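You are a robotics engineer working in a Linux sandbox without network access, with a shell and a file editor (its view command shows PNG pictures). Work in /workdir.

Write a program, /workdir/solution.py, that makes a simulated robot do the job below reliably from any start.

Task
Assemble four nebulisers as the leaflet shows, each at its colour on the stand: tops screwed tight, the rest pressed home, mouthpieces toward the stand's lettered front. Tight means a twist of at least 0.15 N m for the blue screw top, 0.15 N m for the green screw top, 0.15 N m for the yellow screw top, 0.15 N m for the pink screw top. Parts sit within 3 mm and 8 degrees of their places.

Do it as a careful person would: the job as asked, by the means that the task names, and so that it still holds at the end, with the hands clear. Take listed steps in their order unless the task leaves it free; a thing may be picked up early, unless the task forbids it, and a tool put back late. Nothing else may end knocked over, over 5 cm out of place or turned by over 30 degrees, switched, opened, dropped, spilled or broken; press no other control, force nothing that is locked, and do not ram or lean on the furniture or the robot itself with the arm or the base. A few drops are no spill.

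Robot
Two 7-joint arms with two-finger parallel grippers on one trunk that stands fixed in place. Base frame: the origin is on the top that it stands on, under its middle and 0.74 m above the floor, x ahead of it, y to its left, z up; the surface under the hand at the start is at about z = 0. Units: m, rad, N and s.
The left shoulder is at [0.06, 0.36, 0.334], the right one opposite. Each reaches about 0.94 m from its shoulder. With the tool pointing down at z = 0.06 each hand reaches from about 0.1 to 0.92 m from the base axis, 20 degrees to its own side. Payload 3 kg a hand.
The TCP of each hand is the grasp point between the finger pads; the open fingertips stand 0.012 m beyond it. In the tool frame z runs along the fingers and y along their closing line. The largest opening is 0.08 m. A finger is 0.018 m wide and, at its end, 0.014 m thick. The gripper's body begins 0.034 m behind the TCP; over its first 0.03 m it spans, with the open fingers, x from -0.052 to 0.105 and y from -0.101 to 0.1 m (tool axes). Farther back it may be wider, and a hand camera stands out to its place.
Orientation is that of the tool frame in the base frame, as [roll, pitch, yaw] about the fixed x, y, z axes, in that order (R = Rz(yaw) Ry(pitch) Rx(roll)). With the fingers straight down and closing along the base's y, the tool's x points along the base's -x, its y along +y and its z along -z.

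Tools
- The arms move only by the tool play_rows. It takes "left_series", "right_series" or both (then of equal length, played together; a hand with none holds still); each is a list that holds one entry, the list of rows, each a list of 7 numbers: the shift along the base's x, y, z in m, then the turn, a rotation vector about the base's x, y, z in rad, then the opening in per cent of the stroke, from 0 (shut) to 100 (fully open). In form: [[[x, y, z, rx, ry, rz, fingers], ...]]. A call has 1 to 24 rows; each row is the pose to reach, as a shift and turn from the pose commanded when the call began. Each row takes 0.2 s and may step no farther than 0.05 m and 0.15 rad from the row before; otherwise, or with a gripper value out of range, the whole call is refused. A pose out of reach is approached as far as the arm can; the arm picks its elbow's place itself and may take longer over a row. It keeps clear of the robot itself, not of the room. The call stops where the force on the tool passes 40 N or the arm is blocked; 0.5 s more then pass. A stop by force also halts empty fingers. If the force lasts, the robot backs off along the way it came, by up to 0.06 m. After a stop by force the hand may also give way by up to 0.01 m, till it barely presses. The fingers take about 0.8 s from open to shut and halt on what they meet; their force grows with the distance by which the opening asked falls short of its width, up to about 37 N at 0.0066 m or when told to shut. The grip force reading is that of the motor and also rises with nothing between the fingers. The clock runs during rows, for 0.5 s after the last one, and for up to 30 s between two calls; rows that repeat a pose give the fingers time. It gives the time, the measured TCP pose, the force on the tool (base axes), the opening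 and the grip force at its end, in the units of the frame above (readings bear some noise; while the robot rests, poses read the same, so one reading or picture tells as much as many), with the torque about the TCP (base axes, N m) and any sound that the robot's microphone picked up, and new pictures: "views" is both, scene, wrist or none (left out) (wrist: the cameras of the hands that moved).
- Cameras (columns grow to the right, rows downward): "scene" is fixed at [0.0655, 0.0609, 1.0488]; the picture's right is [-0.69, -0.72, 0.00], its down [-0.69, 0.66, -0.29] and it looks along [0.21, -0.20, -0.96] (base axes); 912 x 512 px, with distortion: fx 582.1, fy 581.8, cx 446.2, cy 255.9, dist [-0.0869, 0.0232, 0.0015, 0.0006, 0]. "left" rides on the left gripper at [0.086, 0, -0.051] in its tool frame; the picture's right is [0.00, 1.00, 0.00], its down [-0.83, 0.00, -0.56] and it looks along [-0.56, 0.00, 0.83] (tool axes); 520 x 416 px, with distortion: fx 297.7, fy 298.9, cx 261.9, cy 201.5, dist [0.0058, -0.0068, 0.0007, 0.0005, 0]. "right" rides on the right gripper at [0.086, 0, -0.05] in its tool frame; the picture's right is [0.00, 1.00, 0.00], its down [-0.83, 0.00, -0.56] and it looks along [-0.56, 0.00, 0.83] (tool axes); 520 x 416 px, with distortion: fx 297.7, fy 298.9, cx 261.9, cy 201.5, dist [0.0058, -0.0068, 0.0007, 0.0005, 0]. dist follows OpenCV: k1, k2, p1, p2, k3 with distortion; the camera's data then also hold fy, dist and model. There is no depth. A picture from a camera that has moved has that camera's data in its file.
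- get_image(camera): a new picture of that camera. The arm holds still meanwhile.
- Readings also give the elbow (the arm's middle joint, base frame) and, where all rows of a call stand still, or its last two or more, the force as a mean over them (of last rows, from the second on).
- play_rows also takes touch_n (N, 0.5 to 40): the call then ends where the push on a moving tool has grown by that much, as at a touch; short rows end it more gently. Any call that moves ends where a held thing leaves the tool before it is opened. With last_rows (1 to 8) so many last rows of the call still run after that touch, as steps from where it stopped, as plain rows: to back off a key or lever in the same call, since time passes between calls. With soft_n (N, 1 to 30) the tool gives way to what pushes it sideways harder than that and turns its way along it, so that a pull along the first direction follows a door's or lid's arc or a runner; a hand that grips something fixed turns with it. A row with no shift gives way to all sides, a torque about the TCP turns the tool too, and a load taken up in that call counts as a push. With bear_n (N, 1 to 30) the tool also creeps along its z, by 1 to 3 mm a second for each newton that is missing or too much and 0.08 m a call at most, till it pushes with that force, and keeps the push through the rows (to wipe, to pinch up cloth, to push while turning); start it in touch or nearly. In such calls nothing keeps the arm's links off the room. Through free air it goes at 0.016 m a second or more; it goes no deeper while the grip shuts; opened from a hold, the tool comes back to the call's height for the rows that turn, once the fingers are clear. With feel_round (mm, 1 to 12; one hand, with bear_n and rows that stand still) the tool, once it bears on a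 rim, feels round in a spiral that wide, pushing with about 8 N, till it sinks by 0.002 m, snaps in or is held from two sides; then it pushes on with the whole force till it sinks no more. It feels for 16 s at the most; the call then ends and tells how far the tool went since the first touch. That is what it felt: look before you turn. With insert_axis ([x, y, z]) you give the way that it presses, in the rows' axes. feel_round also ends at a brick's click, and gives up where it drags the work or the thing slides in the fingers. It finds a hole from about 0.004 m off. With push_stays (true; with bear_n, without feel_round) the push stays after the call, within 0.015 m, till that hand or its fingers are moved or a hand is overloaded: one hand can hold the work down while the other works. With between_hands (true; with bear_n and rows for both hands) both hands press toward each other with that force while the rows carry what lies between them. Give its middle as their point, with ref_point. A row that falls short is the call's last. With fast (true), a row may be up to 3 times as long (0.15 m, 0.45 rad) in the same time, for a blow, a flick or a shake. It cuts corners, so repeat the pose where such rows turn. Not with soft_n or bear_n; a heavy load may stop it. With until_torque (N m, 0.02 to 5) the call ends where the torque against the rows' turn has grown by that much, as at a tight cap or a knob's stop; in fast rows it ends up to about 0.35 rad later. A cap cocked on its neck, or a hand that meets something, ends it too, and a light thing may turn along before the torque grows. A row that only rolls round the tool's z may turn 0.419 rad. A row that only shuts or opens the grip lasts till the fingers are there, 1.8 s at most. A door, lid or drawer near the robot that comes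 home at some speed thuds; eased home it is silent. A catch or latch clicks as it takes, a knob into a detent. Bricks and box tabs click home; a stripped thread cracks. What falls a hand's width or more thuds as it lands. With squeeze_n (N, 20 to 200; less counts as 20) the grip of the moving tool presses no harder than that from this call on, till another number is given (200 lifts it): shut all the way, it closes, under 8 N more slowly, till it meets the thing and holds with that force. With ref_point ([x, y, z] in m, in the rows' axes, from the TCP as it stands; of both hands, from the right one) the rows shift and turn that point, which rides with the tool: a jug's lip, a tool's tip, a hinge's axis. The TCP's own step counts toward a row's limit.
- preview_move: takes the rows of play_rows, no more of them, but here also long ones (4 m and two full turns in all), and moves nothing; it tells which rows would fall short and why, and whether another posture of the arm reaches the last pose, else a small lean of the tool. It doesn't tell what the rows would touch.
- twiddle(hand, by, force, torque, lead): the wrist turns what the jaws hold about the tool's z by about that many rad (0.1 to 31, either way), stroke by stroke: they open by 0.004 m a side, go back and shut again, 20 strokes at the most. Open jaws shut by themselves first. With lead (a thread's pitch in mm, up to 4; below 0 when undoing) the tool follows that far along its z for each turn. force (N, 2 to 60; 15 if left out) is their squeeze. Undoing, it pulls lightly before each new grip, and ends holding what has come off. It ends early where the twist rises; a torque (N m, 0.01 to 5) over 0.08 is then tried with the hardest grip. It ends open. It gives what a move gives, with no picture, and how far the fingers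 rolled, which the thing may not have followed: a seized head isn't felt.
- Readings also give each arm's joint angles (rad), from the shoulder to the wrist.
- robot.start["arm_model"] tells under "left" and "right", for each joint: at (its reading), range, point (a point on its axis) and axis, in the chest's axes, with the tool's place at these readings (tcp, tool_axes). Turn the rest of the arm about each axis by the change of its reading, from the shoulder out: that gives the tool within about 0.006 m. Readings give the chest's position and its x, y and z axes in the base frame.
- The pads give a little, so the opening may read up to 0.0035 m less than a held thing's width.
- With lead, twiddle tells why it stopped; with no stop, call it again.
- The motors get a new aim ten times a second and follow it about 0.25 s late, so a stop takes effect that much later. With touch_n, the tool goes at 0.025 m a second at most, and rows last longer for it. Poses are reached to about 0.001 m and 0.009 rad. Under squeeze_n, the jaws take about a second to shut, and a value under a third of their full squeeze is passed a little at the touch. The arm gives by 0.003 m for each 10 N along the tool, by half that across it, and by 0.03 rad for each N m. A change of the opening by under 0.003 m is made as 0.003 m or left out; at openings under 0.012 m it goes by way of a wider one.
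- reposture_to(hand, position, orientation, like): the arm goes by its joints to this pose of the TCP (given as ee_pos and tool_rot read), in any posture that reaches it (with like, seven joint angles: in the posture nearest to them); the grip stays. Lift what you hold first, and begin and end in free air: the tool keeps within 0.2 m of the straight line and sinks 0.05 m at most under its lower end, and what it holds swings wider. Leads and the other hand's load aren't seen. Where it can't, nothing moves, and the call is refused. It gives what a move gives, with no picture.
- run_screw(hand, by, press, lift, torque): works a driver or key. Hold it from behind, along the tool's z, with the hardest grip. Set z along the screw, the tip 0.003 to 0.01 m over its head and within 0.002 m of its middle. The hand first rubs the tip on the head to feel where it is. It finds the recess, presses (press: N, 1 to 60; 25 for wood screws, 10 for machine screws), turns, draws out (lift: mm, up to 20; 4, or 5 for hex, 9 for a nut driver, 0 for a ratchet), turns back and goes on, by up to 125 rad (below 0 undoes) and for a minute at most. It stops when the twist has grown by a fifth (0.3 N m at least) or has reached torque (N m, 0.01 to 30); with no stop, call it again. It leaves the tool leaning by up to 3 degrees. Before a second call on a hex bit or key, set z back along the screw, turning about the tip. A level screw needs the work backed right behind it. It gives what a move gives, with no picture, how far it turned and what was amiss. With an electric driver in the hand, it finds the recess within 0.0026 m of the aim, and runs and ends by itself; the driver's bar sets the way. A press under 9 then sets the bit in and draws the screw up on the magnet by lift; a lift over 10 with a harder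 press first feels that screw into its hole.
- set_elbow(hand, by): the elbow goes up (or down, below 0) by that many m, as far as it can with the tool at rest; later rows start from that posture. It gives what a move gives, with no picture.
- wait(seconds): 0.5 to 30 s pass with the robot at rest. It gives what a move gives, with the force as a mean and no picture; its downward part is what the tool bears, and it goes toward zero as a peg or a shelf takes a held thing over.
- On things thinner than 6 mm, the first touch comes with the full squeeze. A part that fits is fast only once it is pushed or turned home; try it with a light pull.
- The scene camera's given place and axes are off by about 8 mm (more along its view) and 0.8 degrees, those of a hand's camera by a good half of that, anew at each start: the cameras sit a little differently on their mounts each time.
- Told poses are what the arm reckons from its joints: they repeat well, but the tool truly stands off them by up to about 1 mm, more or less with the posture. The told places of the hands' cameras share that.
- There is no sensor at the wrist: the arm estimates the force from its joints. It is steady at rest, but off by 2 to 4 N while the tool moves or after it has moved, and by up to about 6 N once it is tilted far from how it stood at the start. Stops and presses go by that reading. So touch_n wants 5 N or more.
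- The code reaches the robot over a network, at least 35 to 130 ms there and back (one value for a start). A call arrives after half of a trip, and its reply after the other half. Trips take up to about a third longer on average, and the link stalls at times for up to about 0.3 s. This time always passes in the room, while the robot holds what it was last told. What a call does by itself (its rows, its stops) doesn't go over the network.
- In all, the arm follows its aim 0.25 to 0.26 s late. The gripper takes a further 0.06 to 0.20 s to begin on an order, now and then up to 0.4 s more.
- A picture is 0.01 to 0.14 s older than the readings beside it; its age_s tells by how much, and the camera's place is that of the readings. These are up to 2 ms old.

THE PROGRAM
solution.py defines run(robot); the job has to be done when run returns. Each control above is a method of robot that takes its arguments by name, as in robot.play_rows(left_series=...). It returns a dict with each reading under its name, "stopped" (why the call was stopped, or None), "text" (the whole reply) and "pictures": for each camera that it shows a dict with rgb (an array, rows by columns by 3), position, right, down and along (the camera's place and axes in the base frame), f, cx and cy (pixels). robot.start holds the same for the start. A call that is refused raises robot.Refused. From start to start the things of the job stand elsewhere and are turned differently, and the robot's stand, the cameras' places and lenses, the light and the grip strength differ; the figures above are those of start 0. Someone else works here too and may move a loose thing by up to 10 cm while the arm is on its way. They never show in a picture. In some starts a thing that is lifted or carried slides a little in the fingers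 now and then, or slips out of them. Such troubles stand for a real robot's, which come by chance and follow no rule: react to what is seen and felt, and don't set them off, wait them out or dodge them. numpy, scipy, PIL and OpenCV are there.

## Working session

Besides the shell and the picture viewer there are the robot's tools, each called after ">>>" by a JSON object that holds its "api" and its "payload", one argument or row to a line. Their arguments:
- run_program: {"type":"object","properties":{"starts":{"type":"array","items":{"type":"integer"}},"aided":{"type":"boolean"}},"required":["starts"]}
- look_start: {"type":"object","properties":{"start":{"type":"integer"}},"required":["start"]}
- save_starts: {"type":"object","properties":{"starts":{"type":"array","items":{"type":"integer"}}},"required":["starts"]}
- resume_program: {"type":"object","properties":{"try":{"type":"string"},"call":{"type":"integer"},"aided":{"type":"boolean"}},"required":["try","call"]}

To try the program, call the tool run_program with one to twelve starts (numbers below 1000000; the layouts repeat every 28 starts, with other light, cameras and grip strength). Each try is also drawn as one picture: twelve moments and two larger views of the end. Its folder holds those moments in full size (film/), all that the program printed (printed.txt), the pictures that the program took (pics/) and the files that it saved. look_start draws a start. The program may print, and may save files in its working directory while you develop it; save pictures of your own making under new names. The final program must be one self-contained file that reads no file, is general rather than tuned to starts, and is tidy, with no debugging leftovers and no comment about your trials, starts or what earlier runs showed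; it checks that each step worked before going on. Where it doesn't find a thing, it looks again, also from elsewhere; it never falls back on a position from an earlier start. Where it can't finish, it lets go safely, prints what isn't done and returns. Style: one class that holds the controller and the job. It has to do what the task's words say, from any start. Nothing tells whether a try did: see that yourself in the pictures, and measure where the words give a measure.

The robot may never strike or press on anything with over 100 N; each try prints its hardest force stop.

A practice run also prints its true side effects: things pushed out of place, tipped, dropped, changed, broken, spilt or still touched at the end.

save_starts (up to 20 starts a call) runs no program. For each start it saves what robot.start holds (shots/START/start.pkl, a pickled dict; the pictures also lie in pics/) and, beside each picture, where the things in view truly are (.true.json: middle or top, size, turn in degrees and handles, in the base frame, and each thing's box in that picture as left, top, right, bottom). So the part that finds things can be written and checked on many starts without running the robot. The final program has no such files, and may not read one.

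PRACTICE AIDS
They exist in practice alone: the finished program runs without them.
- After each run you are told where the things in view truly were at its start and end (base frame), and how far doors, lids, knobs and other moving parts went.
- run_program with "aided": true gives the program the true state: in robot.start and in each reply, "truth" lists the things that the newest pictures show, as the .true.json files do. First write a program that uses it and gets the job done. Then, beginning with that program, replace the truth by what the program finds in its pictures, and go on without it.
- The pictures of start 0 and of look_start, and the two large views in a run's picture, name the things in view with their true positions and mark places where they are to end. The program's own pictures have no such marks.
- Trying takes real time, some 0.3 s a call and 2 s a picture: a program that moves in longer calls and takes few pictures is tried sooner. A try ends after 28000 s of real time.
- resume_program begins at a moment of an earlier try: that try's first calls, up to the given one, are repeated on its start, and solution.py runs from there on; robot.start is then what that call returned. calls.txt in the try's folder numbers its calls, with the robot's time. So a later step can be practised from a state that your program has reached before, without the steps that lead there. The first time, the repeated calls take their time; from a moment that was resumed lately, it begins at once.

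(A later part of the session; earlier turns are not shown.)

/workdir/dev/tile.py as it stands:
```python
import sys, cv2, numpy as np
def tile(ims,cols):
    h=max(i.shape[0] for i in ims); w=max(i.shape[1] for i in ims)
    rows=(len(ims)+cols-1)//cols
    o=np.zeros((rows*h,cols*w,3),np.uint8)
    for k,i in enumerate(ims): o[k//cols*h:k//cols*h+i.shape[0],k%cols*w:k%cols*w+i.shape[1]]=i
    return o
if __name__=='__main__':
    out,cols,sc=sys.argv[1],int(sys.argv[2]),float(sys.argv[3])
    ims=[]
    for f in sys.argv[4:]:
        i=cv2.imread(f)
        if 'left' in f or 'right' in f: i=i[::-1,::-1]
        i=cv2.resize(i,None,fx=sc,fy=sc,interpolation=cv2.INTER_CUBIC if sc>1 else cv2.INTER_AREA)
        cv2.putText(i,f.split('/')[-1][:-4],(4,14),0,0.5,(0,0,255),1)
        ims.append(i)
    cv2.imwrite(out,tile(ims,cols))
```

```bash
cd /workdir && cat src/50_survey.py src/60_ways.py
```

```text
    # ---- Looking round ----

    @staticmethod
    def aim(target, distance, yaw, pitch=0.0):
        """The pose in which a hand's camera faces a target; a pitch of zero looks straight down."""
        R = tool(yaw, CAMERA_LEAN - pitch)
        return target - R @ (distance * turn("y", -CAMERA_LEAN)[:, 2] + CAMERA_AT), R

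    def visit(self, hand, poses):
        """A list of the view from the handiest of the poses, or an empty one."""
        room = self.room()
        ways = [self.chain(hand, [pose], room) for pose in poses if self.hand_gap(*pose, STROKE, room) > 0.015]
        for _, q in sorted(ways, key=lambda way: way[0])[:3]:
            if q is not None and self.travel(hand, q):
                return [self.look(hand)]
        return []

    def hands(self):
        """Both hands, the one that isn't resting first."""
        return sorted(SIDE, key=lambda hand: -length(self.joints(hand) - self.rest[hand]))

    def inspect(self, target, distance=0.22, hands=None):
        """Views of a point from three sides, by the nearer hand if it can."""
        views = []
        for hand in hands or sorted(SIDE, key=lambda hand: length(target - SHOULDER[hand])):
            for away, pitch in ((distance, 0.08 / distance), (distance, -0.3), (1.4 * distance, 0.8)):
                for side in YAWS[::8]:
                    if len(views) < 3:
                        views += self.visit(hand, [self.aim(target, away, side + by, pitch)
                                                   for by in (0, 0.3, -0.3, 0.6, -0.6)])
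        return views

    def survey(self, shift, height):
        """Views of the whole table from above."""
        views = []
        for hand in self.hands():
            self.fingers(hand, STROKE)
            for x, y in ((0.3, 0.02), (0.42, 0.22), (0.42, 0.48), (0.22, 0.48), (0.22, 0.22)):
                target = np.array([x + shift[0], (y + shift[1]) * SIDE[hand] - 0.05, 0])
                views += self.visit(hand, [self.aim(target, height, yaw) for yaw in YAWS[::2]])
        return views

    def calibrate(self, hand, views):
        """Calibrate a hand's camera on the stand's labels, seen from all round."""
        views = [view for view in views if view.hand == hand]
        heading = rotvec(self.stand.R)[2]
        for yaw in heading + YAWS[::6]:
            views += self.visit(hand, [(self.stand.p + 0.11 * UP, tool(yaw + by)) for by in (0.3, -0.3, 0)])
        for yaw in heading + YAWS[6::12]:
            views += self.visit(hand, [self.aim(self.stand.p, 0.22, yaw + by) for by in (0, -0.5, 0.5)])
        for reach in (0.014, 0.002):
            stand = self.fit(views, self.stand, [0.01, 0.01, 0.0003, 0, 0, 0.05], reach, rounds=8, lens=True)
            self.stand = moved(stand, np.append(stand.p[:2], SLAB_TOP), stand.R)
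        if self.stand.score < 0.85:
            self.lens[hand] = np.zeros(10)
            for view in views:
                view.offset = np.zeros(3)
            raise RuntimeError("the stand's labels don't agree between the views")

    def regain_stand(self, hand):
        """Find the stand again from farther off."""
        views = self.inspect(self.stand.p, 0.38, [hand])
        stand = self.find_stand(views)
        if stand is None:
            raise RuntimeError("the stand is not to be seen")
        self.stand = self.fit(views, stand, [0.01, 0.01, 0.0003, 0, 0, 0.05], 0.006)

    def take_stock(self):
        """Find the stand and the parts, looking again from elsewhere for what is missing."""
        views, close = [], []
        for shift, height in (((0, 0), 0.36), ((-0.07, 0.12), 0.32), ((0.05, -0.1), 0.3)):
            views += self.survey(shift, height)
            stand = self.find_stand(views)
            if stand is None:
                continue
            self.stand = stand
            self.find_leaflet(views)
            for hand in self.hands():
                if not self.lens[hand].any():
                    self.calibrate(hand, views)
            self.stand = self.fit(views, self.stand, [0.01, 0.01, 0.0003, 0, 0, 0.05], 0.006)
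            doubts = self.find_parts(views, close)
            self.find_clutter(views)
            if doubts:
                close += [view for spot in doubts for view in self.inspect(spot)]
                self.find_parts(views, close)
                self.find_clutter(views)
            self.stale = False
            if not self.missing():
                return
        if self.stale:
            raise RuntimeError("the stand is not to be seen")

    # ---- Choosing how to take and put a part ----

    def dislike(self, hand, p, R):
        """The cost of a pose for being like those that have been tried in this step."""
        return sum(3 for own, at, axes in self.shunned
                   if own == hand and length(at - p) < 0.1 and np.trace(axes.T @ R) > 2.8)

    def handiest(self, hand, options, room, start=None):
        """Of the options (a pose each, with its opening, rise, retreat and cost), the cheapest that is clear."""
        clear = []
        for option in options:
            gap = self.hand_gap(option.p, option.R, option.opening, room)
            if gap > 0.0007:
                option.cost += 4 * max(0, 1 - gap / 0.006) ** 2 + self.dislike(hand, option.p, option.R)
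                clear.append(option)
        best = None
        for option in sorted(clear, key=lambda option: option.cost)[:60]:
            if best and best.cost < option.cost + 0.8:
                break
            poses = [(option.p + share * option.rise * UP, option.R) for share in (1, 0.5, 0)]
            between = [0.012 * UP, 0.028 * UP] + [-share * option.retreat * option.R[:, 2] for share in (0.4, 1)]
            if (self.hand_gap(*poses[0], option.opening, room) > 0.004
                    and all(self.hand_gap(option.p + by, option.R, option.opening, room) > 0 for by in between)):
                cost, option.q = self.chain(hand, poses, room, start)
                option.cost += cost
                if option.cost < (best.cost if best else np.inf):
                    best = option
        return best

    @staticmethod
    def takes(part, lean, askew):
        """Groups of poses in which a hand that leans so can take a part; one grip to a group."""
        axis = part.R[:, 2]
        if tilt_of(part) < 0.3:
            height, width = GRIPS[part.kind]
            if part.kind != "mouthpiece":
                # A hand that leans far may also take it with the fingertips alone.
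                return [[Record(p=part.p + (height - back) * axis - back * R[:, 2], R=R, width=width)
                         for R in part.R @ tool(YAWS, lean)] for back in {0, 0.005 * (lean > 0.7)}]
            # Askew, the pads keep behind the spout so that they meet the round base.
            return [[Record(p=part.p + part.R @ [0, 0.012 * abs(by), height - 0.009 * abs(by)], width=width,
                            R=part.R @ tool(yaw + by, lean))] for yaw in YAWS[6::12] for by in {askew, -askew}]
        groups = []
        heading = np.arctan2(axis[1], axis[0])
        fingertip = 0.012 * np.cos(lean) + 0.009 * abs(np.sin(lean))
        for height, width in FALLEN_GRIPS[part.kind]:
            for yaws in [[heading], [heading + np.pi]] if axis[2] > -0.95 else [YAWS]:
                for depth in (0.009, 0.006, 0.0035):
                    p = part.p + height * axis + (fingertip - depth) * UP
                    if p[2] - fingertip > skin_of(part)[:, 2].min() + 0.0015:
                        groups.append([Record(p=p, R=tool(yaw, lean), width=width) for yaw in yaws])
        return groups

    def way(self, part, leans, goals, askew=0.0):
        """The handiest way to take a part and to put it at one of the goals, or None.

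        goals gives, for the part as it is held, the poses at which it may be put.
        """
        room, others = self.room(), self.room(without=part)
        best = None
        for lean in leans:
            awkward = 8 * (abs(lean) - abs(leans[0])) * (leans[0] == 0)
            if best and best.cost < awkward + 3:
                break
            for hand in SIDE:
                for group in self.takes(part, lean, askew):
                    for take in group:
                        take.opening, take.rise, take.retreat, take.cost = take.width + 0.012, 0.07, 0, awkward
                    take = self.handiest(hand, group, room)
                    if take and (not best or take.cost + 1 < best.cost):
                        held = moved(part, (part.p - take.p) @ take.R, take.R.T @ part.R)
                        held.hand, held.width, held.lean = hand, take.width, lean
                        put = self.put(held, goals, others, take.q)
                        if put and (not best or take.cost + put.cost < best.cost):
                            best = Record(held=held, take=take, put=put, goals=goals, cost=take.cost + put.cost)
        return best

    @staticmethod
    def holding(held, goal):
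        """The hand's pose that brings the held part to a goal."""
        R = goal.R @ held.R.T
        return goal.p - R @ held.p, R

    def put(self, held, goals, room, start):
        options = []
        for goal, rise, cost in goals(held):
            p, R = self.holding(held, goal)
            options.append(Record(p=p, R=R, opening=held.width + 0.008, rise=rise, retreat=RETREAT, cost=cost))
        return self.handiest(held.hand, options, room, start)

    def seat_goals(self, kind, colour, held):
        """The poses of a part that rests on its place, with the rise that clears all the stacks."""
        place = self.place_of(kind, colour)
        tallest = max([MOUTHS[kind]] + [skin_of(self.place_of(*step))[:, 2].max() for step in self.seated])
        p = place.p + (THREAD if kind == "top" else 0.001) * UP
        return [(moved(place, p, place.R @ turn("z", yaw)), tallest + 0.018 - p[2], 0)
                for yaw in ([0] if kind == "mouthpiece" else YAWS)]

    def spots(self):
        """Level places within easy reach with room round them, the roomiest first."""
        room = self.room()
        room = room[room[:, 2] < 0.1]
        spots = GRID[::10, ::10][self.level[::10, ::10]]
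        spots = spots[(abs(spots[:, 0] - 0.34) < 0.16) & (abs(spots[:, 1]) < 0.48)]
        rating = []
        for spot in spots:
            apart = length(room[:, :2] - spot[:2]) - room[:, 3]
            reach = min(length(spot[:2] - shoulder[:2]) for shoulder in SHOULDER.values())
            rating.append(min(0.11, apart[room[:, 2] > 0.02].min()) + 0.3 * min(0.06, apart.min())
                          + min(0, reach - 0.32) if apart.min() > 0.025 else -1)
        chosen = []
        for i in np.argsort(rating)[::-1]:
            if rating[i] > 0.03 and len(chosen) < 8 and all(length(spots[i] - spot) > 0.05 for spot in chosen):
                chosen.append(spots[i])
        return chosen

    @staticmethod
    def table_goals(places, tilts, held):
        """The poses of a held part set down at the places (spot and heading), tipped to one of the tilts."""
        axis = tool(0, held.lean) @ held.R[:, 2]
        tipped = np.arctan2(axis[0], axis[2])
        goals = []
        for tilt, cost in tilts:
            for side in (1, -1):
                lean = held.lean + np.angle(np.exp(1j * (side * tilt - tipped)))
                if abs(lean) < 1.2 and (side * tipped >= 0 or abs(tipped) > 2.6):
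                    goals += [(resting(held.kind, held.colour, spot, tool(heading + np.pi * (side < 0), lean) @ held.R),
                               0.06, cost + i / 40) for i, (spot, heading) in enumerate(places)]
        return goals

    def way_round(self, part):
        """A way to make a part easier to take: stand it up, lay it down or shift it."""
        tilt, room = tilt_of(part), self.room(without=part)
        places = [(spot, heading) for spot in self.spots() for heading in YAWS[::2]]
        gentle = (0, 0.25, -0.25, 0.45, -0.45, 0.6, -0.6, 0.75, 0.9, 1.05)
        steep = (0.93, 0.85, 0.75, -0.5, -0.4)
        if tilt < 0.3:
            goals = partial(self.table_goals, places, [(0, 0)])
            ways = (self.way(part, gentle, goals, askew) for askew in (0, 0.25, 0.45))
            return next(filter(None, ways), None)
        if tilt < 2.6:
            way = self.way(part, steep, partial(self.table_goals, places, STANDING))
            if way:
                return way
        # A part is laid down only where a hand can lean far enough to stand it up.
        leaning = partial(Record, opening=0.06, rise=0.07, retreat=0, cost=0)
        places = [(spot, heading) for spot, heading in places if any(
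            self.handiest(hand, [leaning(p=spot + 0.025 * UP, R=tool(heading, 0.85))], room) for hand in SIDE)]
        if tilt < 2.6:
            return self.way(part, gentle, partial(self.table_goals, places, [(tilt, 0)]))
        lying = np.radians(RESTS[part.kind][0][0])
        return self.way(part, steep, partial(self.table_goals, places, [(lying + by, 9 * by) for by in (0, 0.2, 0.4)]))
```

```bash
cd /workdir && cat src/70_job.py
```

```text
    # ---- Handling ----

    def reach(self, hand, p, R=None, within=0.0007):
        if not self.move(hand, p, R, within):
            raise RuntimeError("a pose is out of reach")

    def go(self, hand, q):
        if not self.travel(hand, q):
            raise RuntimeError("there is no clear way for the arm")

    def feel(self, hand, rise, touch=9, stride=0.002):
        """Go slowly up or down until something resists; tell whether it did."""
        return bool(self.play(hand, rise * UP, stride=stride, still=0, touch_n=touch))

    def rise(self, hand, height):
        self.move(hand, self.pose(hand)[0] + height * UP, within=0.01)

    def glances(self, hand):
        """Views from either side of where a hand stands, as far as there is room."""
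        (p, R), room, views = self.pose(hand), self.room(), []
        for side in (1, -1):
            aside = p + 0.035 * side * R[:, 1]
            clear = (self.hand_gap(aside, R, self.width(hand), room) > 0.008
                     and np.isfinite(self.chain(hand, [(p, R), (aside, R)], room)[0]))
            self.move(hand, aside if clear else p, R)
            views.append(self.look(hand))
        self.move(hand, p, R)
        return views

    def refit(self, views, part, reach):
        """Follow a part in close views; tell how far it was off."""
        fallen = tilt_of(part) > 0.05
        tipping = 0.05 * (fallen or part.p[2] > 0.03)
        play = [0.01, 0.01, 0.002, tipping, tipping, 0.2 * (fallen or part.kind == "mouthpiece")]
        seen = self.fit(views, part, play, reach, self.things(part), swell=0.6)
        if self.fit(views[-1:], seen, [0.001] * 3 + [0] * 3, 0.002, self.things(part), swell=1).score < 0.4:
            raise RuntimeError("a part is not where it was")
        off = length(middle_of(seen) - middle_of(part))
        part.p, part.R = seen.p, seen.R
        return off

    def in_hand(self, view):
        """The held part as a view shows it."""
        twist = 0.02 * (self.held.kind == "mouthpiece" or abs(self.held.lean) > 0.1)
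        play = [0.0005, 0.0003, 0.003, 0.003, 0.02, twist]
        return self.fit([view], view.held[0], play, 0.007, [self.stand], axes=view.R, rounds=9)

    def has_slid(self, view):
        """Make sure that the part is still held; tell whether it has slid, and follow it if so."""
        held = self.held
        if abs(self.width(held.hand) - held.width) > 0.005 + 0.1 * held.width:
            raise RuntimeError("the fingers don't hold the part as they should")
        seen = self.in_hand(view)
        before, now = (self.project(view, skin_of(part)[:, :3]) for part in (view.held[0], seen))
        slid = seen.score > 0.5 and length(now - before).max() > 5
        if slid:
            held.p, held.R, view.held = (seen.p - view.p) @ view.R, view.R.T @ seen.R, [seen]
        return slid

    def grip(self, part, way):
        """Look closely at a part and take hold of it; return False if the way has to be planned anew."""
        held, take, hand = way.held, way.take, way.held.hand
        self.fingers(hand, take.opening)
        self.go(hand, take.q)
        views = self.glances(hand)
        for reach, within in ((0.01, 0.002), (0.003, 0.0005)):
            if self.refit(views, part, reach) > 0.005:
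                return False
            p, R = self.holding(held, part)
            above = max(0.01, skin_of(part)[:, 2].max() + 0.022 - p[2])
            self.reach(hand, p + above * UP, turn("z", rotvec(R @ take.R.T)[2]) @ take.R, within)
            views += [self.look(hand)] if len(views) == 2 else []
        if self.feel(hand, -above, 12, 0.003):
            raise RuntimeError("the fingers met something on the way down")
        self.fingers(hand, 0)
        if abs(self.width(hand) - held.width) > 0.004:
            self.fingers(hand, take.opening)
            raise RuntimeError("the fingers missed the part")
        p, R = self.pose(hand)
        held.p, held.R = (part.p - p) @ R, R.T @ part.R
        # Closing, the fingers bring the part's axis midway between them.
        held.p[1] -= (held.p - held.R[:, 2] * (held.p @ held.R[:, 2]))[1]
        self.parts = [other for other in self.parts if other is not part]
        self.held = held
        return True

    def carry(self, goals):
        """Take the held part over the handiest of the goals; return the way to put it there, and a view."""
        hand = self.held.hand
        for _ in range(3):
            put = self.put(self.held, goals, self.room(), self.joints(hand))
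            if put is None:
                raise RuntimeError("there is nowhere to put the part")
            self.shunned.append((hand, put.p, put.R))
            self.go(hand, put.q)
            view = self.look(hand)
            if not self.has_slid(view):
                break
            self.shunned.pop()
        return put, view

    def let_go(self, part):
        """Open a little so that the part settles, then more, and back away along the fingers."""
        held, self.held = self.held, None
        self.parts.append(part)
        self.opening[held.hand] = self.width(held.hand) + 0.004
        self.play(held.hand, still=4)
        self.fingers(held.hand, self.width(held.hand) + 0.005)
        p, R = self.pose(held.hand)
        self.move(held.hand, p - RETREAT * R[:, 2], within=0.01, stride=0.012)

    def set_down(self, goals):
        """Put the held part on the table and see how it stands."""
        hand = self.held.hand
        put, _ = self.carry(goals)
        self.reach(hand, put.p + 0.025 * UP, put.R, 0.002)
        self.feel(hand, -0.036, 6, 0.0015)
        part = self.carried()
        if tilt_of(part) < 0.4:
            part.R = righted(part.R)
        part.p[2] += self.ground(part.p)[2] - skin_of(part)[:, 2].min()
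        self.let_go(part)
        self.refit([self.look(hand)], part, 0.008)

    def put_aside(self):
        """Set the held part down, upright if that can be done."""
        self.held.width = self.width(self.held.hand)
        places = [(spot, heading) for spot in self.spots() for heading in YAWS[::2]]
        self.set_down(partial(self.table_goals, places, STANDING + [(tilt_of(self.carried()), 12), (np.pi / 2, 15)]))

    # ---- Assembling ----

    def sight_stand(self, views, reach):
        """Follow the stand in close views; tell whether it is where it was."""
        level = moved(self.stand, np.append(self.stand.p[:2], SLAB_TOP), self.stand.R)
        stand = self.fit(views, level, [0.005, 0.005, 0.001, 0, 0, 0.03], reach, self.parts)
        if stand.score > 0.45:
            self.stand = stand
        return stand.score > 0.45

    def sight_place(self, views, kind, colour):
        """A part's place as the nebuliser under it shows it."""
        stack = Record(**{**vars(self.stand), "colour": colour})
        return self.place_of(kind, colour, self.fit(views, stack, [0.001, 0.001, 0.0003, 0, 0, 0], 0.002, self.parts))

    def line_up(self, kind, colour, views):
        """Bring the held part over its place, just above the tip that it goes over."""
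        place = self.sight_place(views, kind, colour)
        if kind != "mouthpiece":
            place.R = righted(self.carried().R)
        place.p[2] += MOUTHS[kind] - SEATS[kind] + 0.005
        self.reach(self.held.hand, *self.holding(self.held, place), 0.0004 if len(views) > 1 else 0.002)

    def proud(self, kind):
        """How far the held part is above its seat."""
        return self.carried().p[2] - SEATS[kind] - self.stand.p[2] + SLAB_TOP

    def insert(self, kind):
        """Lower the held part onto its place, feeling for it if need be; tell whether it went on."""
        hand = self.held.hand
        slack = 0.0075 if kind == "top" else 0.006
        self.sounds = ""
        self.feel(hand, -self.proud(kind) - 0.005)
        if self.proud(kind) > slack:
            self.play(hand, still=5, bear_n=10, feel_round=3, insert_axis=[0, 0, -1])
            if self.proud(kind) < MOUTHS[kind] - SEATS[kind] - 0.002:
                self.feel(hand, -self.proud(kind) - 0.005)
        return self.proud(kind) < slack

    def resists(self, hand):
        """Whether the held part withstands a light pull."""
        self.play(hand, 0.003 * UP, stride=0.001, still=4)
        pull = self.now[hand + "_contact_force"][2]
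        if pull < -5:
            self.play(hand, -0.003 * UP)
        return pull < -5

    def press(self, hand):
        """Press the held part down until it snaps home, harder if need be; tell whether it is fast."""
        if "snap" not in self.sounds:
            self.play(hand, still=12, bear_n=29, soft_n=4, insert_axis=[0, 0, -1])
        if "snap" not in self.sounds:
            self.feel(hand, -0.014, 34, 0.0006)
        return "snap" in self.sounds or self.resists(hand)

    def set_on(self, kind, colour):
        """Carry the held part to its place, put it on and press it home."""
        hand = self.held.hand
        for _ in range(5):
            put, view = self.carry(partial(self.seat_goals, kind, colour))
            before = self.place_of(kind, colour).p
            if not self.sight_stand([view], 0.008):
                self.regain_stand(hand)
            elif length(self.place_of(kind, colour).p - before) < 0.006:
                self.line_up(kind, colour, [view])
                views = [view, self.look(hand)]
                self.has_slid(views[1])
                if self.sight_stand(views[1:], 0.003) and self.sight_stand(views, 0.003):
                    self.line_up(kind, colour, views)
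                    if self.insert(kind) and (kind in ("cone", "top") or self.press(hand)):
                        return
                self.rise(hand, put.p[2] + put.rise - self.pose(hand)[0][2])
        raise RuntimeError("the part would not go on")

    def tighten(self, top):
        """Screw a top down by its skirt; tell whether the twist was reached."""
        room = self.room(without=top)
        height, width = SKIRT_GRIP
        p, ways = top.p + height * UP, []
        for yaw in YAWS:
            sweep = [(p - THREAD * UP, tool(yaw - by)) for by in (0, 0.4, 0.8, 1.2)]
            if min(self.hand_gap(*pose, width + 0.022, room) for pose in sweep) > 0.001:
                for change, hand in enumerate(self.hands()):
                    cost, q = self.chain(hand, [(p + 0.05 * UP, tool(yaw)), sweep[0], sweep[-1]], room)
                    ways.append((cost + change + self.dislike(hand, p, tool(yaw)), q, hand, yaw))
        cost, q, hand, yaw = min(ways, key=lambda way: way[0], default=[np.inf] * 4)
        if not np.isfinite(cost):
            raise RuntimeError("a top is out of reach for screwing")
        self.shunned.append((hand, p, tool(yaw)))
        self.fingers(hand, width + 0.014)
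        self.go(hand, q)
        self.refit(self.glances(hand), top, 0.005)
        p = top.p + height * top.R[:, 2]
        self.reach(hand, p + 0.02 * UP, tool(yaw))
        if self.feel(hand, -0.02, 12, 0.003):
            raise RuntimeError("the fingers met something on the way down")
        for _ in range(14):
            stopped = self.call("twiddle", hand=hand, by=1.0, force=20, torque=TWIST, lead=1000 * THREAD)
            self.opening[hand] = self.width(hand)
            if stopped:
                break
            p[2] = max(self.pose(hand)[0][2], SEATS["top"] + height - 0.001)
            self.reach(hand, p, tool(yaw))
        self.rise(hand, 0.06)
        return "torque asked for" in (stopped or "")

    def judge(self, kind, colour, part):
        """Look at a part that has been put on its place, and count its step as done if it sits right."""
        hand = self.hands()[0]
        near = length(self.pose(hand)[0] - part.p) < 0.12
        views = [self.look(hand)] if near else self.inspect(middle_of(part))
        if not (views and self.sight_stand(views, 0.005)):
            raise RuntimeError("the stand is not where it was")
        place = self.sight_place(views, kind, colour)
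        play = [0.001, 0.001, 0.004, 0.05, 0.05, 0.2 * (kind == "mouthpiece")]
        seen = self.fit(views, place, play, 0.005, self.things(part), swell=1)
        off = seen.p - place.p
        if seen.score < 0.35 or length(off[:2]) > 0.003 or off[2] > 0.003 or length(rotvec(seen.R @ place.R.T)) > 0.13:
            self.fast.discard((kind, colour))
            raise RuntimeError("the part doesn't sit right")
        self.parts = [other for other in self.parts if other is not part]
        self.seated.append((kind, colour))

    def advance(self, kind, colour):
        """Do the next thing that a step needs: make its part handy, put it on, screw it down or check it."""
        place = self.place_of(kind, colour)
        part = min((part for part in self.parts if (part.kind, part.colour) == (kind, place.colour)),
                   key=lambda part: length(part.p - place.p) + tilt_of(part), default=None)
        if part is None:
            raise RuntimeError("the part is not to be seen")
        placed = length(part.p - place.p) < 0.009 and tilt_of(part) < 0.2
        if placed and ((kind, colour) in self.fast or (kind == "top" and self.tighten(part))):
            self.fast.add((kind, colour))
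            self.judge(kind, colour, part)
            return
        self.fast.discard((kind, colour))
        goals = partial(self.seat_goals, kind, colour)
        direct = tilt_of(part) < 0.3 and self.way(part, (0, 0.2, -0.2, 0.35, -0.35, 0.5, -0.5), goals)
        way = direct or self.way_round(part)
        if not way:
            raise RuntimeError("the part is out of reach")
        hand = way.held.hand
        self.shunned.append((hand, way.take.p, way.take.R))
        if not self.grip(part, way):
            self.shunned.pop()
            return
        if not (placed and self.resists(hand)):
            self.rise(hand, way.take.rise)
            if not direct:
                self.set_down(way.goals)
                return
            self.set_on(kind, colour)
        if kind != "top":
            self.fast.add((kind, colour))
        self.let_go(self.place_of(kind, colour) if kind != "top" else self.carried())

    # ---- The job ----

    def wake(self):
        """Lift both hands and draw them back from where the leaflet may stand."""
        for hand in SIDE:
            self.rise(hand, max(0, 0.34 - self.pose(hand)[0][2]))
        for hand in SIDE:
            self.move(hand, np.minimum(self.pose(hand)[0], [EASEL_X, 1, 1]))

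    def withdraw(self):
        """After a mishap: lift the hand clear, and see whether it still holds its part."""
        hand = self.hands()[0]
        self.stale = True
        with suppress(RuntimeError):
            self.play(hand, max(0, 0.17 - self.pose(hand)[0][2]) * UP, stride=0.02, still=4)
        if self.held and self.width(self.held.hand) < 0.004:
            self.held = None

    def do_step(self, kind, colour):
        """Keep at a step until it is done or patience runs out; tell whether it is done."""
        self.shunned, patience = [], 30
        while (kind, colour) not in self.seated and patience > 0:
            patience -= 1
            try:
                if self.held:
                    self.put_aside()
                if self.stale:
                    self.take_stock()
                self.advance(kind, colour)
            except (RuntimeError, self.robot.Refused) as trouble:
                print(f"{colour} {kind}: {trouble}")
                patience -= 2
                self.withdraw()
        return (kind, colour) in self.seated

    def work(self):
        with suppress(RuntimeError):
            self.wake()
        for step in STEPS:
            if not self.do_step(*step):
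                print("not done:", ", ".join(f"{colour} {kind}" for kind, colour in STEPS[len(self.seated):]))
                break
        with suppress(RuntimeError):
            if self.held:
                self.feel(self.held.hand, -self.pose(self.held.hand)[0][2], 6)
                self.let_go(self.carried())
        for hand in self.hands():
            with suppress(RuntimeError):
                self.travel(hand, self.rest[hand])


def run(robot):
    Nebulisers(robot).work()
```

```bash
cd /workdir && cat dev/wrap.py dev/off.py dev/res.py dev/see.py; cat /tmp/t7.py; ls runs/030_start0 runs/031_start0; ls shots | head -40; df -h /workdir | tail -1
```

```text
# ---- DEV WRAPPER ----
import pickle as _pk, zlib as _z, base64 as _b, time as _tm, traceback as _tb
np.set_printoptions(precision=1, suppress=True, linewidth=220)
_F = open('trace.txt', 'w'); _S = {}; _H = []; _STOP = 99; _T = [0]; _MAXT = 12
def _L(n, *a):
    print('%4d %6.1f' % (n.robot.count, n.now['time']), *a, file=_F, flush=True)
class _Robot:
    def __init__(s, r): s.r = r; s.start = r.start; s.Refused = r.Refused; s.count = 0; s.pics = []; s.truth = {}
    def __getattr__(s, name):
        def f(**k):
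            try:
                out = getattr(s.r, name)(**k)
            except s.Refused as e:
                print('%4d' % s.count, '      REFUSED', name, k.get('hand'), np.round(k.get('position', 0), 3).tolist(), np.round(k.get('like', 0), 2).tolist(), 'from', np.round(s.n.joints(k.get('hand', 'left')), 2).tolist(), str(e)[:260], file=_F, flush=True)
                raise
            s.count += 1
            if name == 'reposture_to' and abs(np.array(out[k['hand'] + '_joint angles']) - k['like']).max() > 0.35:
                print('%4d' % s.count, '      other posture', np.round(k['like'], 2).tolist(), np.round(out[k['hand'] + '_joint angles'], 2).tolist(), file=_F, flush=True)
            if name == 'get_image':
                s.pics.append((s.count, s.n.tag, k['camera'], {**{a: b for a, b in s.n.now.items() if a not in ('pictures', 'truth', 'text')}, **out}))
                s.truth = out.get('truth', [])
            elif out.get('stopped') or out.get('heard') or name == 'twiddle' or 'bear_n' in k:
                h = k.get('hand') or [x for x in SIDE if x + '_series' in k][0] if name != 'wait' else s.n.hands()[0]
                print('%4d %6.1f' % (s.count, out['time']), '   >', name, h[0], [x for x in k if x not in ('hand', 'views', 'position', 'like', 'orientation', 'insert_axis') and 'series' not in x][:2], np.array(out[h + '_ee_pos']) * 1000, 'F', out[h + '_contact_force'], 'w', out[h + '_grip_width'], 'q7 %.2f' % out[h + '_joint angles'][6],
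                      {x: str(out[x])[:110] for x in out if out[x] and not any(x.startswith(y) for y in ('left', 'right', 'chest', 'text', 'pictures', 'truth', 'time'))}, file=_F, flush=True)
            return out
        return f
def _d(x):
    if isinstance(x, Record):
        if hasattr(x, 'take'): return 'way %s lean %.2f cost %.1f+%.1f take %s put %s' % (x.held.hand, x.held.lean, x.take.cost, x.put.cost, x.take.p * 1000, x.put.p * 1000)
        if hasattr(x, 'kind'): return '%s %s %s tilt %.1f yaw %.1f sc %.2f/%d' % (x.colour, x.kind, x.p * 1000, np.degrees(tilt_of(x)), np.degrees(np.arctan2(x.R[1, 0], x.R[0, 0])), getattr(x, 'score', 0), getattr(x, 'seen', 0))
        return '.'
    if isinstance(x, (list, tuple, partial)) : return '.'
    return str(x)
def _truth(n, r):
    return ['truth-est %s z %s yaw %s tilt %s' % ((q['centre'] - middle_of(r)) * 1000, q['foot_top_z'], q['yaw'], q['tilt']) for q in n.robot.truth if length(middle_of(r) - q['centre']) < 0.01]
def _wrap(name):
    g = getattr(Nebulisers, name)
    def f(n, *a, **k):
        if name == 'advance':
            if len(n.seated) >= _STOP or _T[0] > _MAXT: raise KeyboardInterrupt
            n.tag = '%s %s' % a; _L(n, '==', n.tag)
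            _S[n.robot.count] = _z.compress(_pk.dumps({k: v for k, v in vars(n).items() if k not in ('robot', 'now', '_last')})), {k: v for k, v in n.now.items() if k not in ('pictures', 'truth', 'text')}
        if name == 'take_stock': n.tag = 'stock'
        t = _tm.process_time()
        try: r = g(n, *a, **k)
        except RuntimeError:
            if name in ('refit', 'judge'):
                _L(n, '  ', name, 'FAILED', _d(n._last), 'truth', [(q['name'], q['centre'], q['tilt']) for q in n.robot.truth if length(middle_of(n._last) - q['centre']) < 0.03])
            raise
        t = _tm.process_time() - t
        if name == 'fit': n._last = r; return r
        if name == 'take_stock':
            _L(n, 'stock cpu %.0f' % t, _d(n.stand), 'missing', n.missing(), {h: np.r_[n.lens[h][:3] * 1000, np.degrees(n.lens[h][3:6]), n.lens[h][6] * 100, n.lens[h][7:]] for h in SIDE}, ' '.join('%s%s:%.2f%s' % (p.colour[0], p.kind[:3], p.score, '(%d)' % np.degrees(tilt_of(p)) if tilt_of(p) > 0.05 else '') for p in n.parts))
        elif name == 'route':
            if r is None: _L(n, '   no route', a[0], np.round(n.joints(a[0]), 2).tolist(), np.round(a[1], 2).tolist())
        elif name == 'in_hand':
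            v = a[0]; loc = lambda x: (x - v.p) @ v.R * 1000; c = n.carried()
            px = length(n.project(v, skin_of(c)[:, :3]) - n.project(v, skin_of(r)[:, :3])).max()
            tr = [(loc(np.array(q['centre'])), q['tilt']) for q in n.robot.truth if length(middle_of(c) - q['centre']) < 0.015]
            _L(n, '  in_hand px %.1f sc %.2f/%d' % (px, r.score, r.seen), 'mid', loc(middle_of(c)), '->', loc(middle_of(r)), 'tilt %.1f -> %.1f' % (np.degrees(tilt_of(c)), np.degrees(tilt_of(r))), 'truth', *tr[:1])
            _H.append((n.robot.count, Record(**vars(n.held)), tr))
        elif name == 'sight_stand': _L(n, ' ', name, r, _d(n.stand))
        elif name == 'insert': _L(n, ' ', name, r, 'proud %.1f' % (1000 * n.proud(a[0])))
        elif name == 'press': _L(n, ' ', name, r, 'proud %.1f' % (1000 * n.proud(n.held.kind)))
        elif name == 'grip': _L(n, ' ', name, r, _d(n.held) if r else '', 'w %.4f' % n.width(a[1].held.hand))
        elif name == 'find_parts':
            if r: _L(n, '  doubts', np.array(r) * 1000, [_d(p) for p in n.parts if tilt_of(p) > 0.05 or p.score < 0.66])
        elif name == 'refit': _L(n, '  refit off %.1f' % (1000 * r), _d(moved(n._last, a[1].p, a[1].R)), *_truth(n, a[1]))
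        elif name == 'judge': _L(n, '  judge', _d(n._last), 'off', (n._last.p - n.place_of(*a[:2]).p) * 1000, *_truth(n, n._last))
        elif name != 'advance': _L(n, ' ', name, _d(r), 'cpu %.0f' % t if t > 3 else '')
        return r
    setattr(Nebulisers, name, f)
for _m in ('fit', 'route', 'advance', 'take_stock', 'way', 'refit', 'in_hand', 'grip', 'sight_stand', 'insert', 'press', 'resists', 'tighten', 'judge', 'find_parts', 'regain_stand', 'put_aside', 'set_down'):
    if hasattr(Nebulisers, _m): _wrap(_m)
_print = print
def run(robot):
    global print
    r = _Robot(robot); n = Nebulisers(r); r.n = n; n.tag = ''
    def print(*a, **k):
        if 'file' in k: return _print(*a, **k)
        _T[0] += 1; _L(n, '!!', *a); _print(int(n.now['time']), *a)
    try:
        _setup(n); vars(n).setdefault('fast', set())
        n.work()
    except KeyboardInterrupt:
        pass
    except Exception:
        _L(n, _tb.format_exc()); _print(_tb.format_exc()[-600:])
    finally:
        _pk.dump((r.pics, n.lens), open('log.pkl', 'wb')); _pk.dump(_S, open('states.pkl', 'wb')); _pk.dump(_H, open('held.pkl', 'wb'))
def _setup(n): pass
"""offline harness"""
import pickle, sys, glob, time, os
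sys.path.insert(0,'/workdir/dev')
from tile import tile
def source():
    parts=sorted(glob.glob('/workdir/src/*.py'))
    s=''
    for f in parts:
        if os.path.basename(f).startswith('20_') and not os.path.exists('/workdir/src/10_init.py'):
            s+='''
class Nebulisers:
    def __init__(self, robot):
        self.robot, self.now, self.sounds, self.held = robot, robot.start, "", None
        self.limits = {h: np.array(robot.start["arm_model"][h]["range"]).T for h in SIDE}
        self.opening = {h: STROKE for h in SIDE}
        self.rest = {h: np.array([-0.9, -0.35, 0, 2.5, 0, 1.0, -0.8]) for h in SIDE}
        self.casts = {h: [np.ones(3)] for h in SIDE}
        self.lens = {h: np.zeros(10) for h in SIDE}
        self.parts=[]; self.stand=None; self.fixtures=np.zeros((0,4))
'''
        s+=open(f).read()
    return s
open('/workdir/dev/_all.py','w').write(source())
exec(compile(source(),'/workdir/dev/_all.py','exec'))
np.set_printoptions(precision=2,suppress=True,linewidth=200)
class Fake:
    def __init__(s,start=1): s.start=pickle.load(open(f'/workdir/shots/{start}/start.pkl','rb'))
    def get_image(s,camera): return s.r
def mkview(n,hand,r):
    n.robot.r=r; n.now={**n.now,**r}; v=n.look(hand); v.rgb=r['pictures'][hand]['rgb']; return v
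def draw(n,v,things,crop=None,sc=3,half=40,others=()):
    im=cv2.resize(np.ascontiguousarray(v.rgb[:,:,::-1]),None,fx=sc,fy=sc,interpolation=cv2.INTER_CUBIC)
    for t in things:
        _,sp,_,_=n.outline(v,t,n.covers(v,t,others))
        for u in (sp+.5)*sc-.5: cv2.circle(im,(int(round(u[0])),int(round(u[1]))),0 if sc<3 else 1,(0,0,255) if t.colour!='pink' else (0,255,255),-1)
    if crop is not None:
        c=n.project(v,crop)*sc
        im=cv2.getRectSubPix(im,(2*half*sc,2*half*sc),(float(round(c[0]))+.5,float(round(c[1]))+.5))
    return np.ascontiguousarray(im[::-1,::-1])
import zlib
def load(run,call=None):
    """controller state at the last fit_part start before call, and the run's pictures"""
    pics,lens=pickle.load(open(f'/workdir/runs/{run}/log.pkl','rb')); S=pickle.load(open(f'/workdir/runs/{run}/states.pkl','rb'))
    n=Nebulisers(Fake(int(run.split('start')[1])%28)); n.lens=lens
    if call is not None:
        c=max(k for k in S if k<=call); vars(n).update(pickle.loads(zlib.decompress(S[c][0]))); n.now={**n.now,**S[c][1]}
    return n,{c:(h,r) for c,tag,h,r in pics}
def view(n,P,c): return mkview(n,*P[c])
def show(ims,out,cols=3):
    ims=list(ims)
    while len(ims)%cols: ims.append(ims[0]*0)
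    cv2.imwrite('/workdir/dev/'+out,np.vstack([np.hstack(ims[i:i+cols]) for i in range(0,len(ims),cols)]))
def D(x): return '%s %s %s tilt %.1f yaw %.1f sc %.2f/%d' % (x.colour, x.kind, x.p * 1000, np.degrees(tilt_of(x)), np.degrees(np.arctan2(x.R[1, 0], x.R[0, 0])), getattr(x, 'score', 0), getattr(x, 'seen', 0))
"""usage: res.py run_folder call [steps to stop after] -> builds solution.py that resumes with the saved state"""
import sys, pickle, base64, subprocess
S=pickle.load(open(f'/workdir/runs/{sys.argv[1]}/states.pkl','rb')); c=int(sys.argv[2])
blob=base64.b64encode(S[c][0]).decode()
extra=f"""
def _setup(n):
    vars(n).update(_pk.loads(_z.decompress(_b.b64decode('{blob}'))))
    n.robot.count = {c}
    Nebulisers.wake = lambda n: None
"""
if len(sys.argv)>3: extra+=f"STEPS_ALL = list(STEPS); _STOP = {sys.argv[3]}\n"
if len(sys.argv)>4: extra+=open(sys.argv[4]).read()
open('/tmp/extra.py','w').write(extra)
subprocess.run(['/workdir/build.sh','dev','/tmp/extra.py'])
"""see.py run out.png cols scale call..."""
import sys,pickle,cv2,numpy as np
pics,lens=pickle.load(open(f'/workdir/runs/{sys.argv[1]}/log.pkl','rb'))
cols,sc=int(sys.argv[3]),float(sys.argv[4])
ims=[]
for a in sys.argv[5:]:
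    lo,hi=(map(int,a.split('-')) if '-' in a else (int(a),)*2)
    for c,tag,h,r in pics:
        if lo<=c<=hi:
            im=cv2.resize(np.ascontiguousarray(r['pictures'][h]['rgb'][::-1,::-1,::-1]),None,fx=sc,fy=sc,interpolation=cv2.INTER_AREA)
            cv2.putText(im,f'{c} {h[0]} {tag}',(4,14),0,0.45,(0,0,255),1); ims.append(im)
while len(ims)%cols: ims.append(ims[0]*0)
cv2.imwrite('/workdir/dev/'+sys.argv[2],np.vstack([np.hstack(ims[i:i+cols]) for i in range(0,len(ims),cols)]))
exec(open('/workdir/dev/off.py').read())
ims=[]
for s in (0,7,10,13,20,25):
    n,P=load(f'030_start{s}',10**5)
    cs=sorted(P)[:10]; V=[view(n,P,c) for c in cs]; V=[view(n,P,c) for c in cs]
    pickle.dump((V,n.lens,n.stand),open(f'/tmp/sv{s}.pkl','wb'))
    cream=[(v.tint*np.exp(-0.66j)).real for v in V]
    L=n.plan(V,[c>0.035 for c in cream],0)
    a=np.nansum(L,0)/np.maximum(1,np.isfinite(L).sum(0))
    rgb=np.stack([np.nanmedian(n.plan(V,[v.rgb[...,k] for v in V],0),0) for k in (2,1,0)],-1)
    ims.append(np.nan_to_num(rgb)[::-1,::-1].astype(np.uint8)); ims.append(cv2.cvtColor((a*255).astype(np.uint8)[::-1,::-1],8))
show(ims,'a.png',4)
runs/030_start0:
calls.txt
film.png
held.pkl
printed.txt
solution.py
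states.pkl
trace.txt

runs/031_start0:
calls.txt
film.png
held.pkl
log.pkl
printed.txt
solution.py
states.pkl
trace.txt
0
1
10
11
12
13
14
15
16
17
18
19
2
20
21
22
23
24
25
26
27
3
4
5
6
7
8
9
/dev/vda        252G  1.9G   80G   3% /
```

```bash
cd /workdir && ls -la runs/*/log.pkl | awk '{print $5, $9}' | tail -40; ls shots/0 shots/0/pics; cat runs/030_start0/trace.txt | cut -c1-330 | head -60
```

```text
8507011 runs/004_start1/log.pkl
20397703 runs/005_start1/log.pkl
16937565 runs/006_start1/log.pkl
3779875 runs/007_start1/log.pkl
4624686 runs/008_start1/log.pkl
3262233 runs/011_start1/log.pkl
20626812 runs/012_start1/log.pkl
3951983 runs/013_start1/log.pkl
7230698 runs/014_start1/log.pkl
4876594 runs/015_start1/log.pkl
3971202 runs/016_start1/log.pkl
5984700 runs/017_start1/log.pkl
13709067 runs/018_start0/log.pkl
14361879 runs/018_start1/log.pkl
14361879 runs/018_start10/log.pkl
14362115 runs/018_start20/log.pkl
14361879 runs/018_start21/log.pkl
14361879 runs/018_start7/log.pkl
18931624 runs/019_start1/log.pkl
20893358 runs/021_start1/log.pkl
25463784 runs/021_start7/log.pkl
361 runs/025_start1/log.pkl
20893606 runs/026_start1/log.pkl
361 runs/028_start7/log.pkl
653214 runs/029_start7/log.pkl
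6529266 runs/031_start0/log.pkl
shots/0:
pics
start.pkl

shots/0/pics:
000_left.json
000_left.png
000_left.true.json
000_right.json
000_right.png
000_right.true.json
000_scene.json
000_scene.png
000_scene.true.json
  53       REFUSED reposture_to right [0.236, -0.233, 0.152] [-1.57, 0.32, 1.38, 2.88, -2.55, -0.46, -2.44] from [-0.89, -0.32, 1.46, 2.74, -2.47, -0.53, 1.6] it found no way there; nothing moved
  54       REFUSED reposture_to right [0.236, -0.233, 0.152] [-1.57, 0.32, 1.38, 2.88, -2.55, -0.46, -2.44] from [-1.13, 0.01, 1.33, 2.81, -2.52, -0.49, -0.41] it found no way there; nothing moved
  55       REFUSED reposture_to right [0.236, -0.233, 0.152] [-1.57, 0.32, 1.38, 2.88, -2.55, -0.46, -2.44] from [-1.32, 0.16, 1.32, 2.85, -2.52, -0.48, -1.44] it found no way there; nothing moved
  56       REFUSED reposture_to right [0.236, -0.233, 0.152] [-1.57, 0.32, 1.38, 2.88, -2.55, -0.46, -2.44] from [-1.44, 0.24, 1.34, 2.86, -2.54, -0.46, -1.94] it found no way there; nothing moved
  61       REFUSED reposture_to right [0.236, -0.233, 0.152] [-1.57, 0.32, 1.38, 2.88, -2.55, -0.46, -2.44] from [-1.1, 0.38, 1.34, 2.49, -2.7, -0.56, -1.87] it found no way there; nothing moved
  66       REFUSED reposture_to right [0.236, -0.233, 0.152] [-1.57, 0.32, 1.38, 2.88, -2.55, -0.46, -2.44] from [-1.13, 0.37, 1.36, 2.49, -2.7, -0.56, -1.86] it found no way there; nothing moved
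  92  129.4   doubts [[ 411.    99.2   23.2]
 [ 415.5  159.3   23.3]
 [ 252.1  110.    28.7]
 [ 257.1   48.5   23.9]
 [ 332.4   45.2   22.5]
 [ 264.2  169.1   23.3]
 [ 462.4 -486.3   12.1]
 [ 458.7 -355.6   12.4]
 [ 505.8  -31.4   22.2]
 [ 359.6 -345.7   13.3]] ['yellow cup [411.   99.2   3. ] tilt 0.0 yaw 0.0 sc 0.65/234', 'blue top [415.5 159.3   3. ] tilt 0.0 yaw -0.0 sc 0.64/132', 'blue mouthpiece [259.5 109.3   3. ] tilt 0.0 yaw -95.7 sc 0.61/298', 'pink valve [257.7  44.5  43. ] tilt 167.9 yaw -177.8 sc 0.62/227', 'green valve [332.4  45.2   3. ] tilt 0.0
 102       other posture [0.12, -0.02, 0.38, 2.55, 0.07, 0.83, 0.15] [0.52, -0.02, -0.02, 2.55, 0.06, 0.83, 0.16]
 189  294.8   doubts [[ 418.6  220.4   26. ]
 [ 280.9 -434.3   23.3]
 [ 264.4  169.7   23.3]
 [ 252.7  110.7   28.7]
 [ 464.8 -485.1   11.7]
 [ 256.5 -347.6   11.6]
 [ 358.5 -343.9   12.9]] ['pink mask [418.6 220.4   3. ] tilt 0.0 yaw -0.0 sc 0.66/561', 'pink top [ 280.9 -434.3    3. ] tilt 0.0 yaw -0.0 sc 0.65/419', 'yellow top [264.4 169.7   3. ] tilt 0.0 yaw -0.0 sc 0.63/486', 'blue mouthpiece [260.1 110.2   3. ] tilt 0.0 yaw -93.8 sc 0.62/523']
 221  352.1   doubts [[ 418.6  220.4   26. ]
 [ 280.9 -434.3   23.3]
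 [ 264.4  169.8   23.3]
 [ 252.7  110.7   28.7]
 [  -2.9  440.1   22. ]
 [ 464.8 -485.1   11.7]
 [ 448.   173.3   12.9]] ['pink mask [418.6 220.4   3. ] tilt 0.0 yaw -0.0 sc 0.66/561', 'pink top [ 280.9 -434.3    3. ] tilt 0.0 yaw -0.0 sc 0.65/419', 'yellow top [264.4 169.8   3. ] tilt 0.0 yaw -0.0 sc 0.64/486', 'blue mouthpiece [260.1 110.2   3. ] tilt 0.0 yaw -93.8 sc 0.62/523', 'white cone [ -2.9 440.1   3. ] tilt 0.0 y
 231       other posture [-0.9, -0.35, 0.0, 2.5, 0.0, 1.0, -0.8] [-0.38, -0.24, 0.18, 2.61, -0.13, 0.84, -0.84]
 231  393.4    > reposture_to l [] [454.7 459.7 231.4] F [-0.6, -0.7, 2.4] w 0.0801 q7 -0.84 {'stopped': 'stopped (left hand): the force on the tool passed its limit at 208 N (the readings are from after the stop); t', 'stops so far': '1, the hardest at 208 N', 'stopped (left hand)': 'the force on the tool passed its limit at 20
 231  393.4 !! blue cup: the arm was stopped on its way
 267  435.1   doubts [[ 256.4   50.4   22.5]
 [ 413.9  160.    23.3]
 [ 263.9  170.1   23.3]
 [ 251.5  110.7   28.7]
 [ 462.6 -488.5   12.3]
 [ 462.1 -369.7   12.9]
 [ 358.9 -346.    14. ]] ['pink valve [256.4  50.4   3. ] tilt 0.0 yaw 0.0 sc 0.65/222', 'blue top [413.9 160.    3. ] tilt 0.0 yaw -0.0 sc 0.63/225', 'yellow top [263.9 170.1   3. ] tilt 0.0 yaw 0.0 sc 0.60/316', 'blue mouthpiece [259.  110.2   3. ] tilt 0.0 yaw -94.0 sc 0.55/264', 'white cone [ 462.4 -507.2   15.5] tilt 99.6 y
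 270  467.1    > reposture_to l [] [447.8 493.4 240.8] F [-2.3, 3.4, 1.0] w 0.0801 q7 -0.81 {'stopped': 'stopped (left hand): the force on the tool passed its limit at 88 N (the readings are from after the stop); th', 'stops so far': '2, the hardest at 208 N', 'stopped (left hand)': 'the force on the tool passed its limit at 88 
 270  467.1 !! blue cup: the arm was stopped on its way
 273       other posture [0.65, -0.11, 0.65, 2.37, -0.58, 1.1, -1.0] [-0.43, -0.25, 0.14, 2.59, -0.12, 0.87, -0.8]
 273  470.6    > reposture_to l [] [448.2 491.6 241.1] F [0.1, -0.3, -1.5] w 0.0801 q7 -0.80 {'stopped': 'stopped (left hand): the force on the tool passed its limit at 56 N (the readings are from after the stop); th', 'stops so far': '3, the hardest at 208 N', 'stopped (left hand)': 'the force on the tool passed its limit at 56
 273  470.6 !! blue cup: the arm was stopped on its way
 276       other posture [0.65, -0.11, 0.65, 2.37, -0.58, 1.1, -1.0] [-0.42, -0.26, 0.14, 2.59, -0.1, 0.87, -0.79]
 276  474.0    > reposture_to l [] [448.3 489.3 242.9] F [-1.5, -0.6, 0.5] w 0.0801 q7 -0.79 {'stopped': 'stopped (left hand): the force on the tool passed its limit at 81 N (the readings are from after the stop); th', 'stops so far': '4, the hardest at 208 N', 'stopped (left hand)': 'the force on the tool passed its limit at 81
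 276  474.0 !! blue cup: the arm was stopped on its way
 279       other posture [0.65, -0.11, 0.65, 2.37, -0.58, 1.1, -1.0] [-0.42, -0.26, 0.14, 2.59, -0.12, 0.88, -0.78]
 279  477.5    > reposture_to l [] [448.1 487.  244. ] F [-0.9, -0.1, -0.4] w 0.0801 q7 -0.78 {'stopped': 'stopped (left hand): the force on the tool passed its limit at 48 N (the readings are from after the stop); th', 'stops so far': '5, the hardest at 208 N', 'stopped (left hand)': 'the force on the tool passed its limit at 4
 279  477.5 !! blue cup: the arm was stopped on its way
 315  519.8   doubts [[ 339.4  164.7   23.2]
 [ 414.   159.9   23.3]
 [ 264.1  169.6   23.3]
 [ 462.9 -487.8   13.6]
 [ 356.8 -345.6   13.8]
 [ 233.1   25.4   12.1]] ['blue cup [339.4 164.7   3. ] tilt 0.0 yaw -0.0 sc 0.63/264', 'blue top [414.  159.9   3. ] tilt 0.0 yaw 0.0 sc 0.61/251', 'yellow top [264.1 169.6   3. ] tilt 0.0 yaw 0.0 sc 0.56/317', 'white cone [ 462.4 -506.2   18.2] tilt 104.2 yaw -90.2 sc 0.61/82']
 351       other posture [-0.1, -0.02, -0.19, 2.66, -0.49, 0.51, -1.36] [-0.56, -0.03, 0.27, 2.66, -0.48, 0.5, -1.37]
 377  634.5   doubts [[ 257.    50.3   22.5]
```

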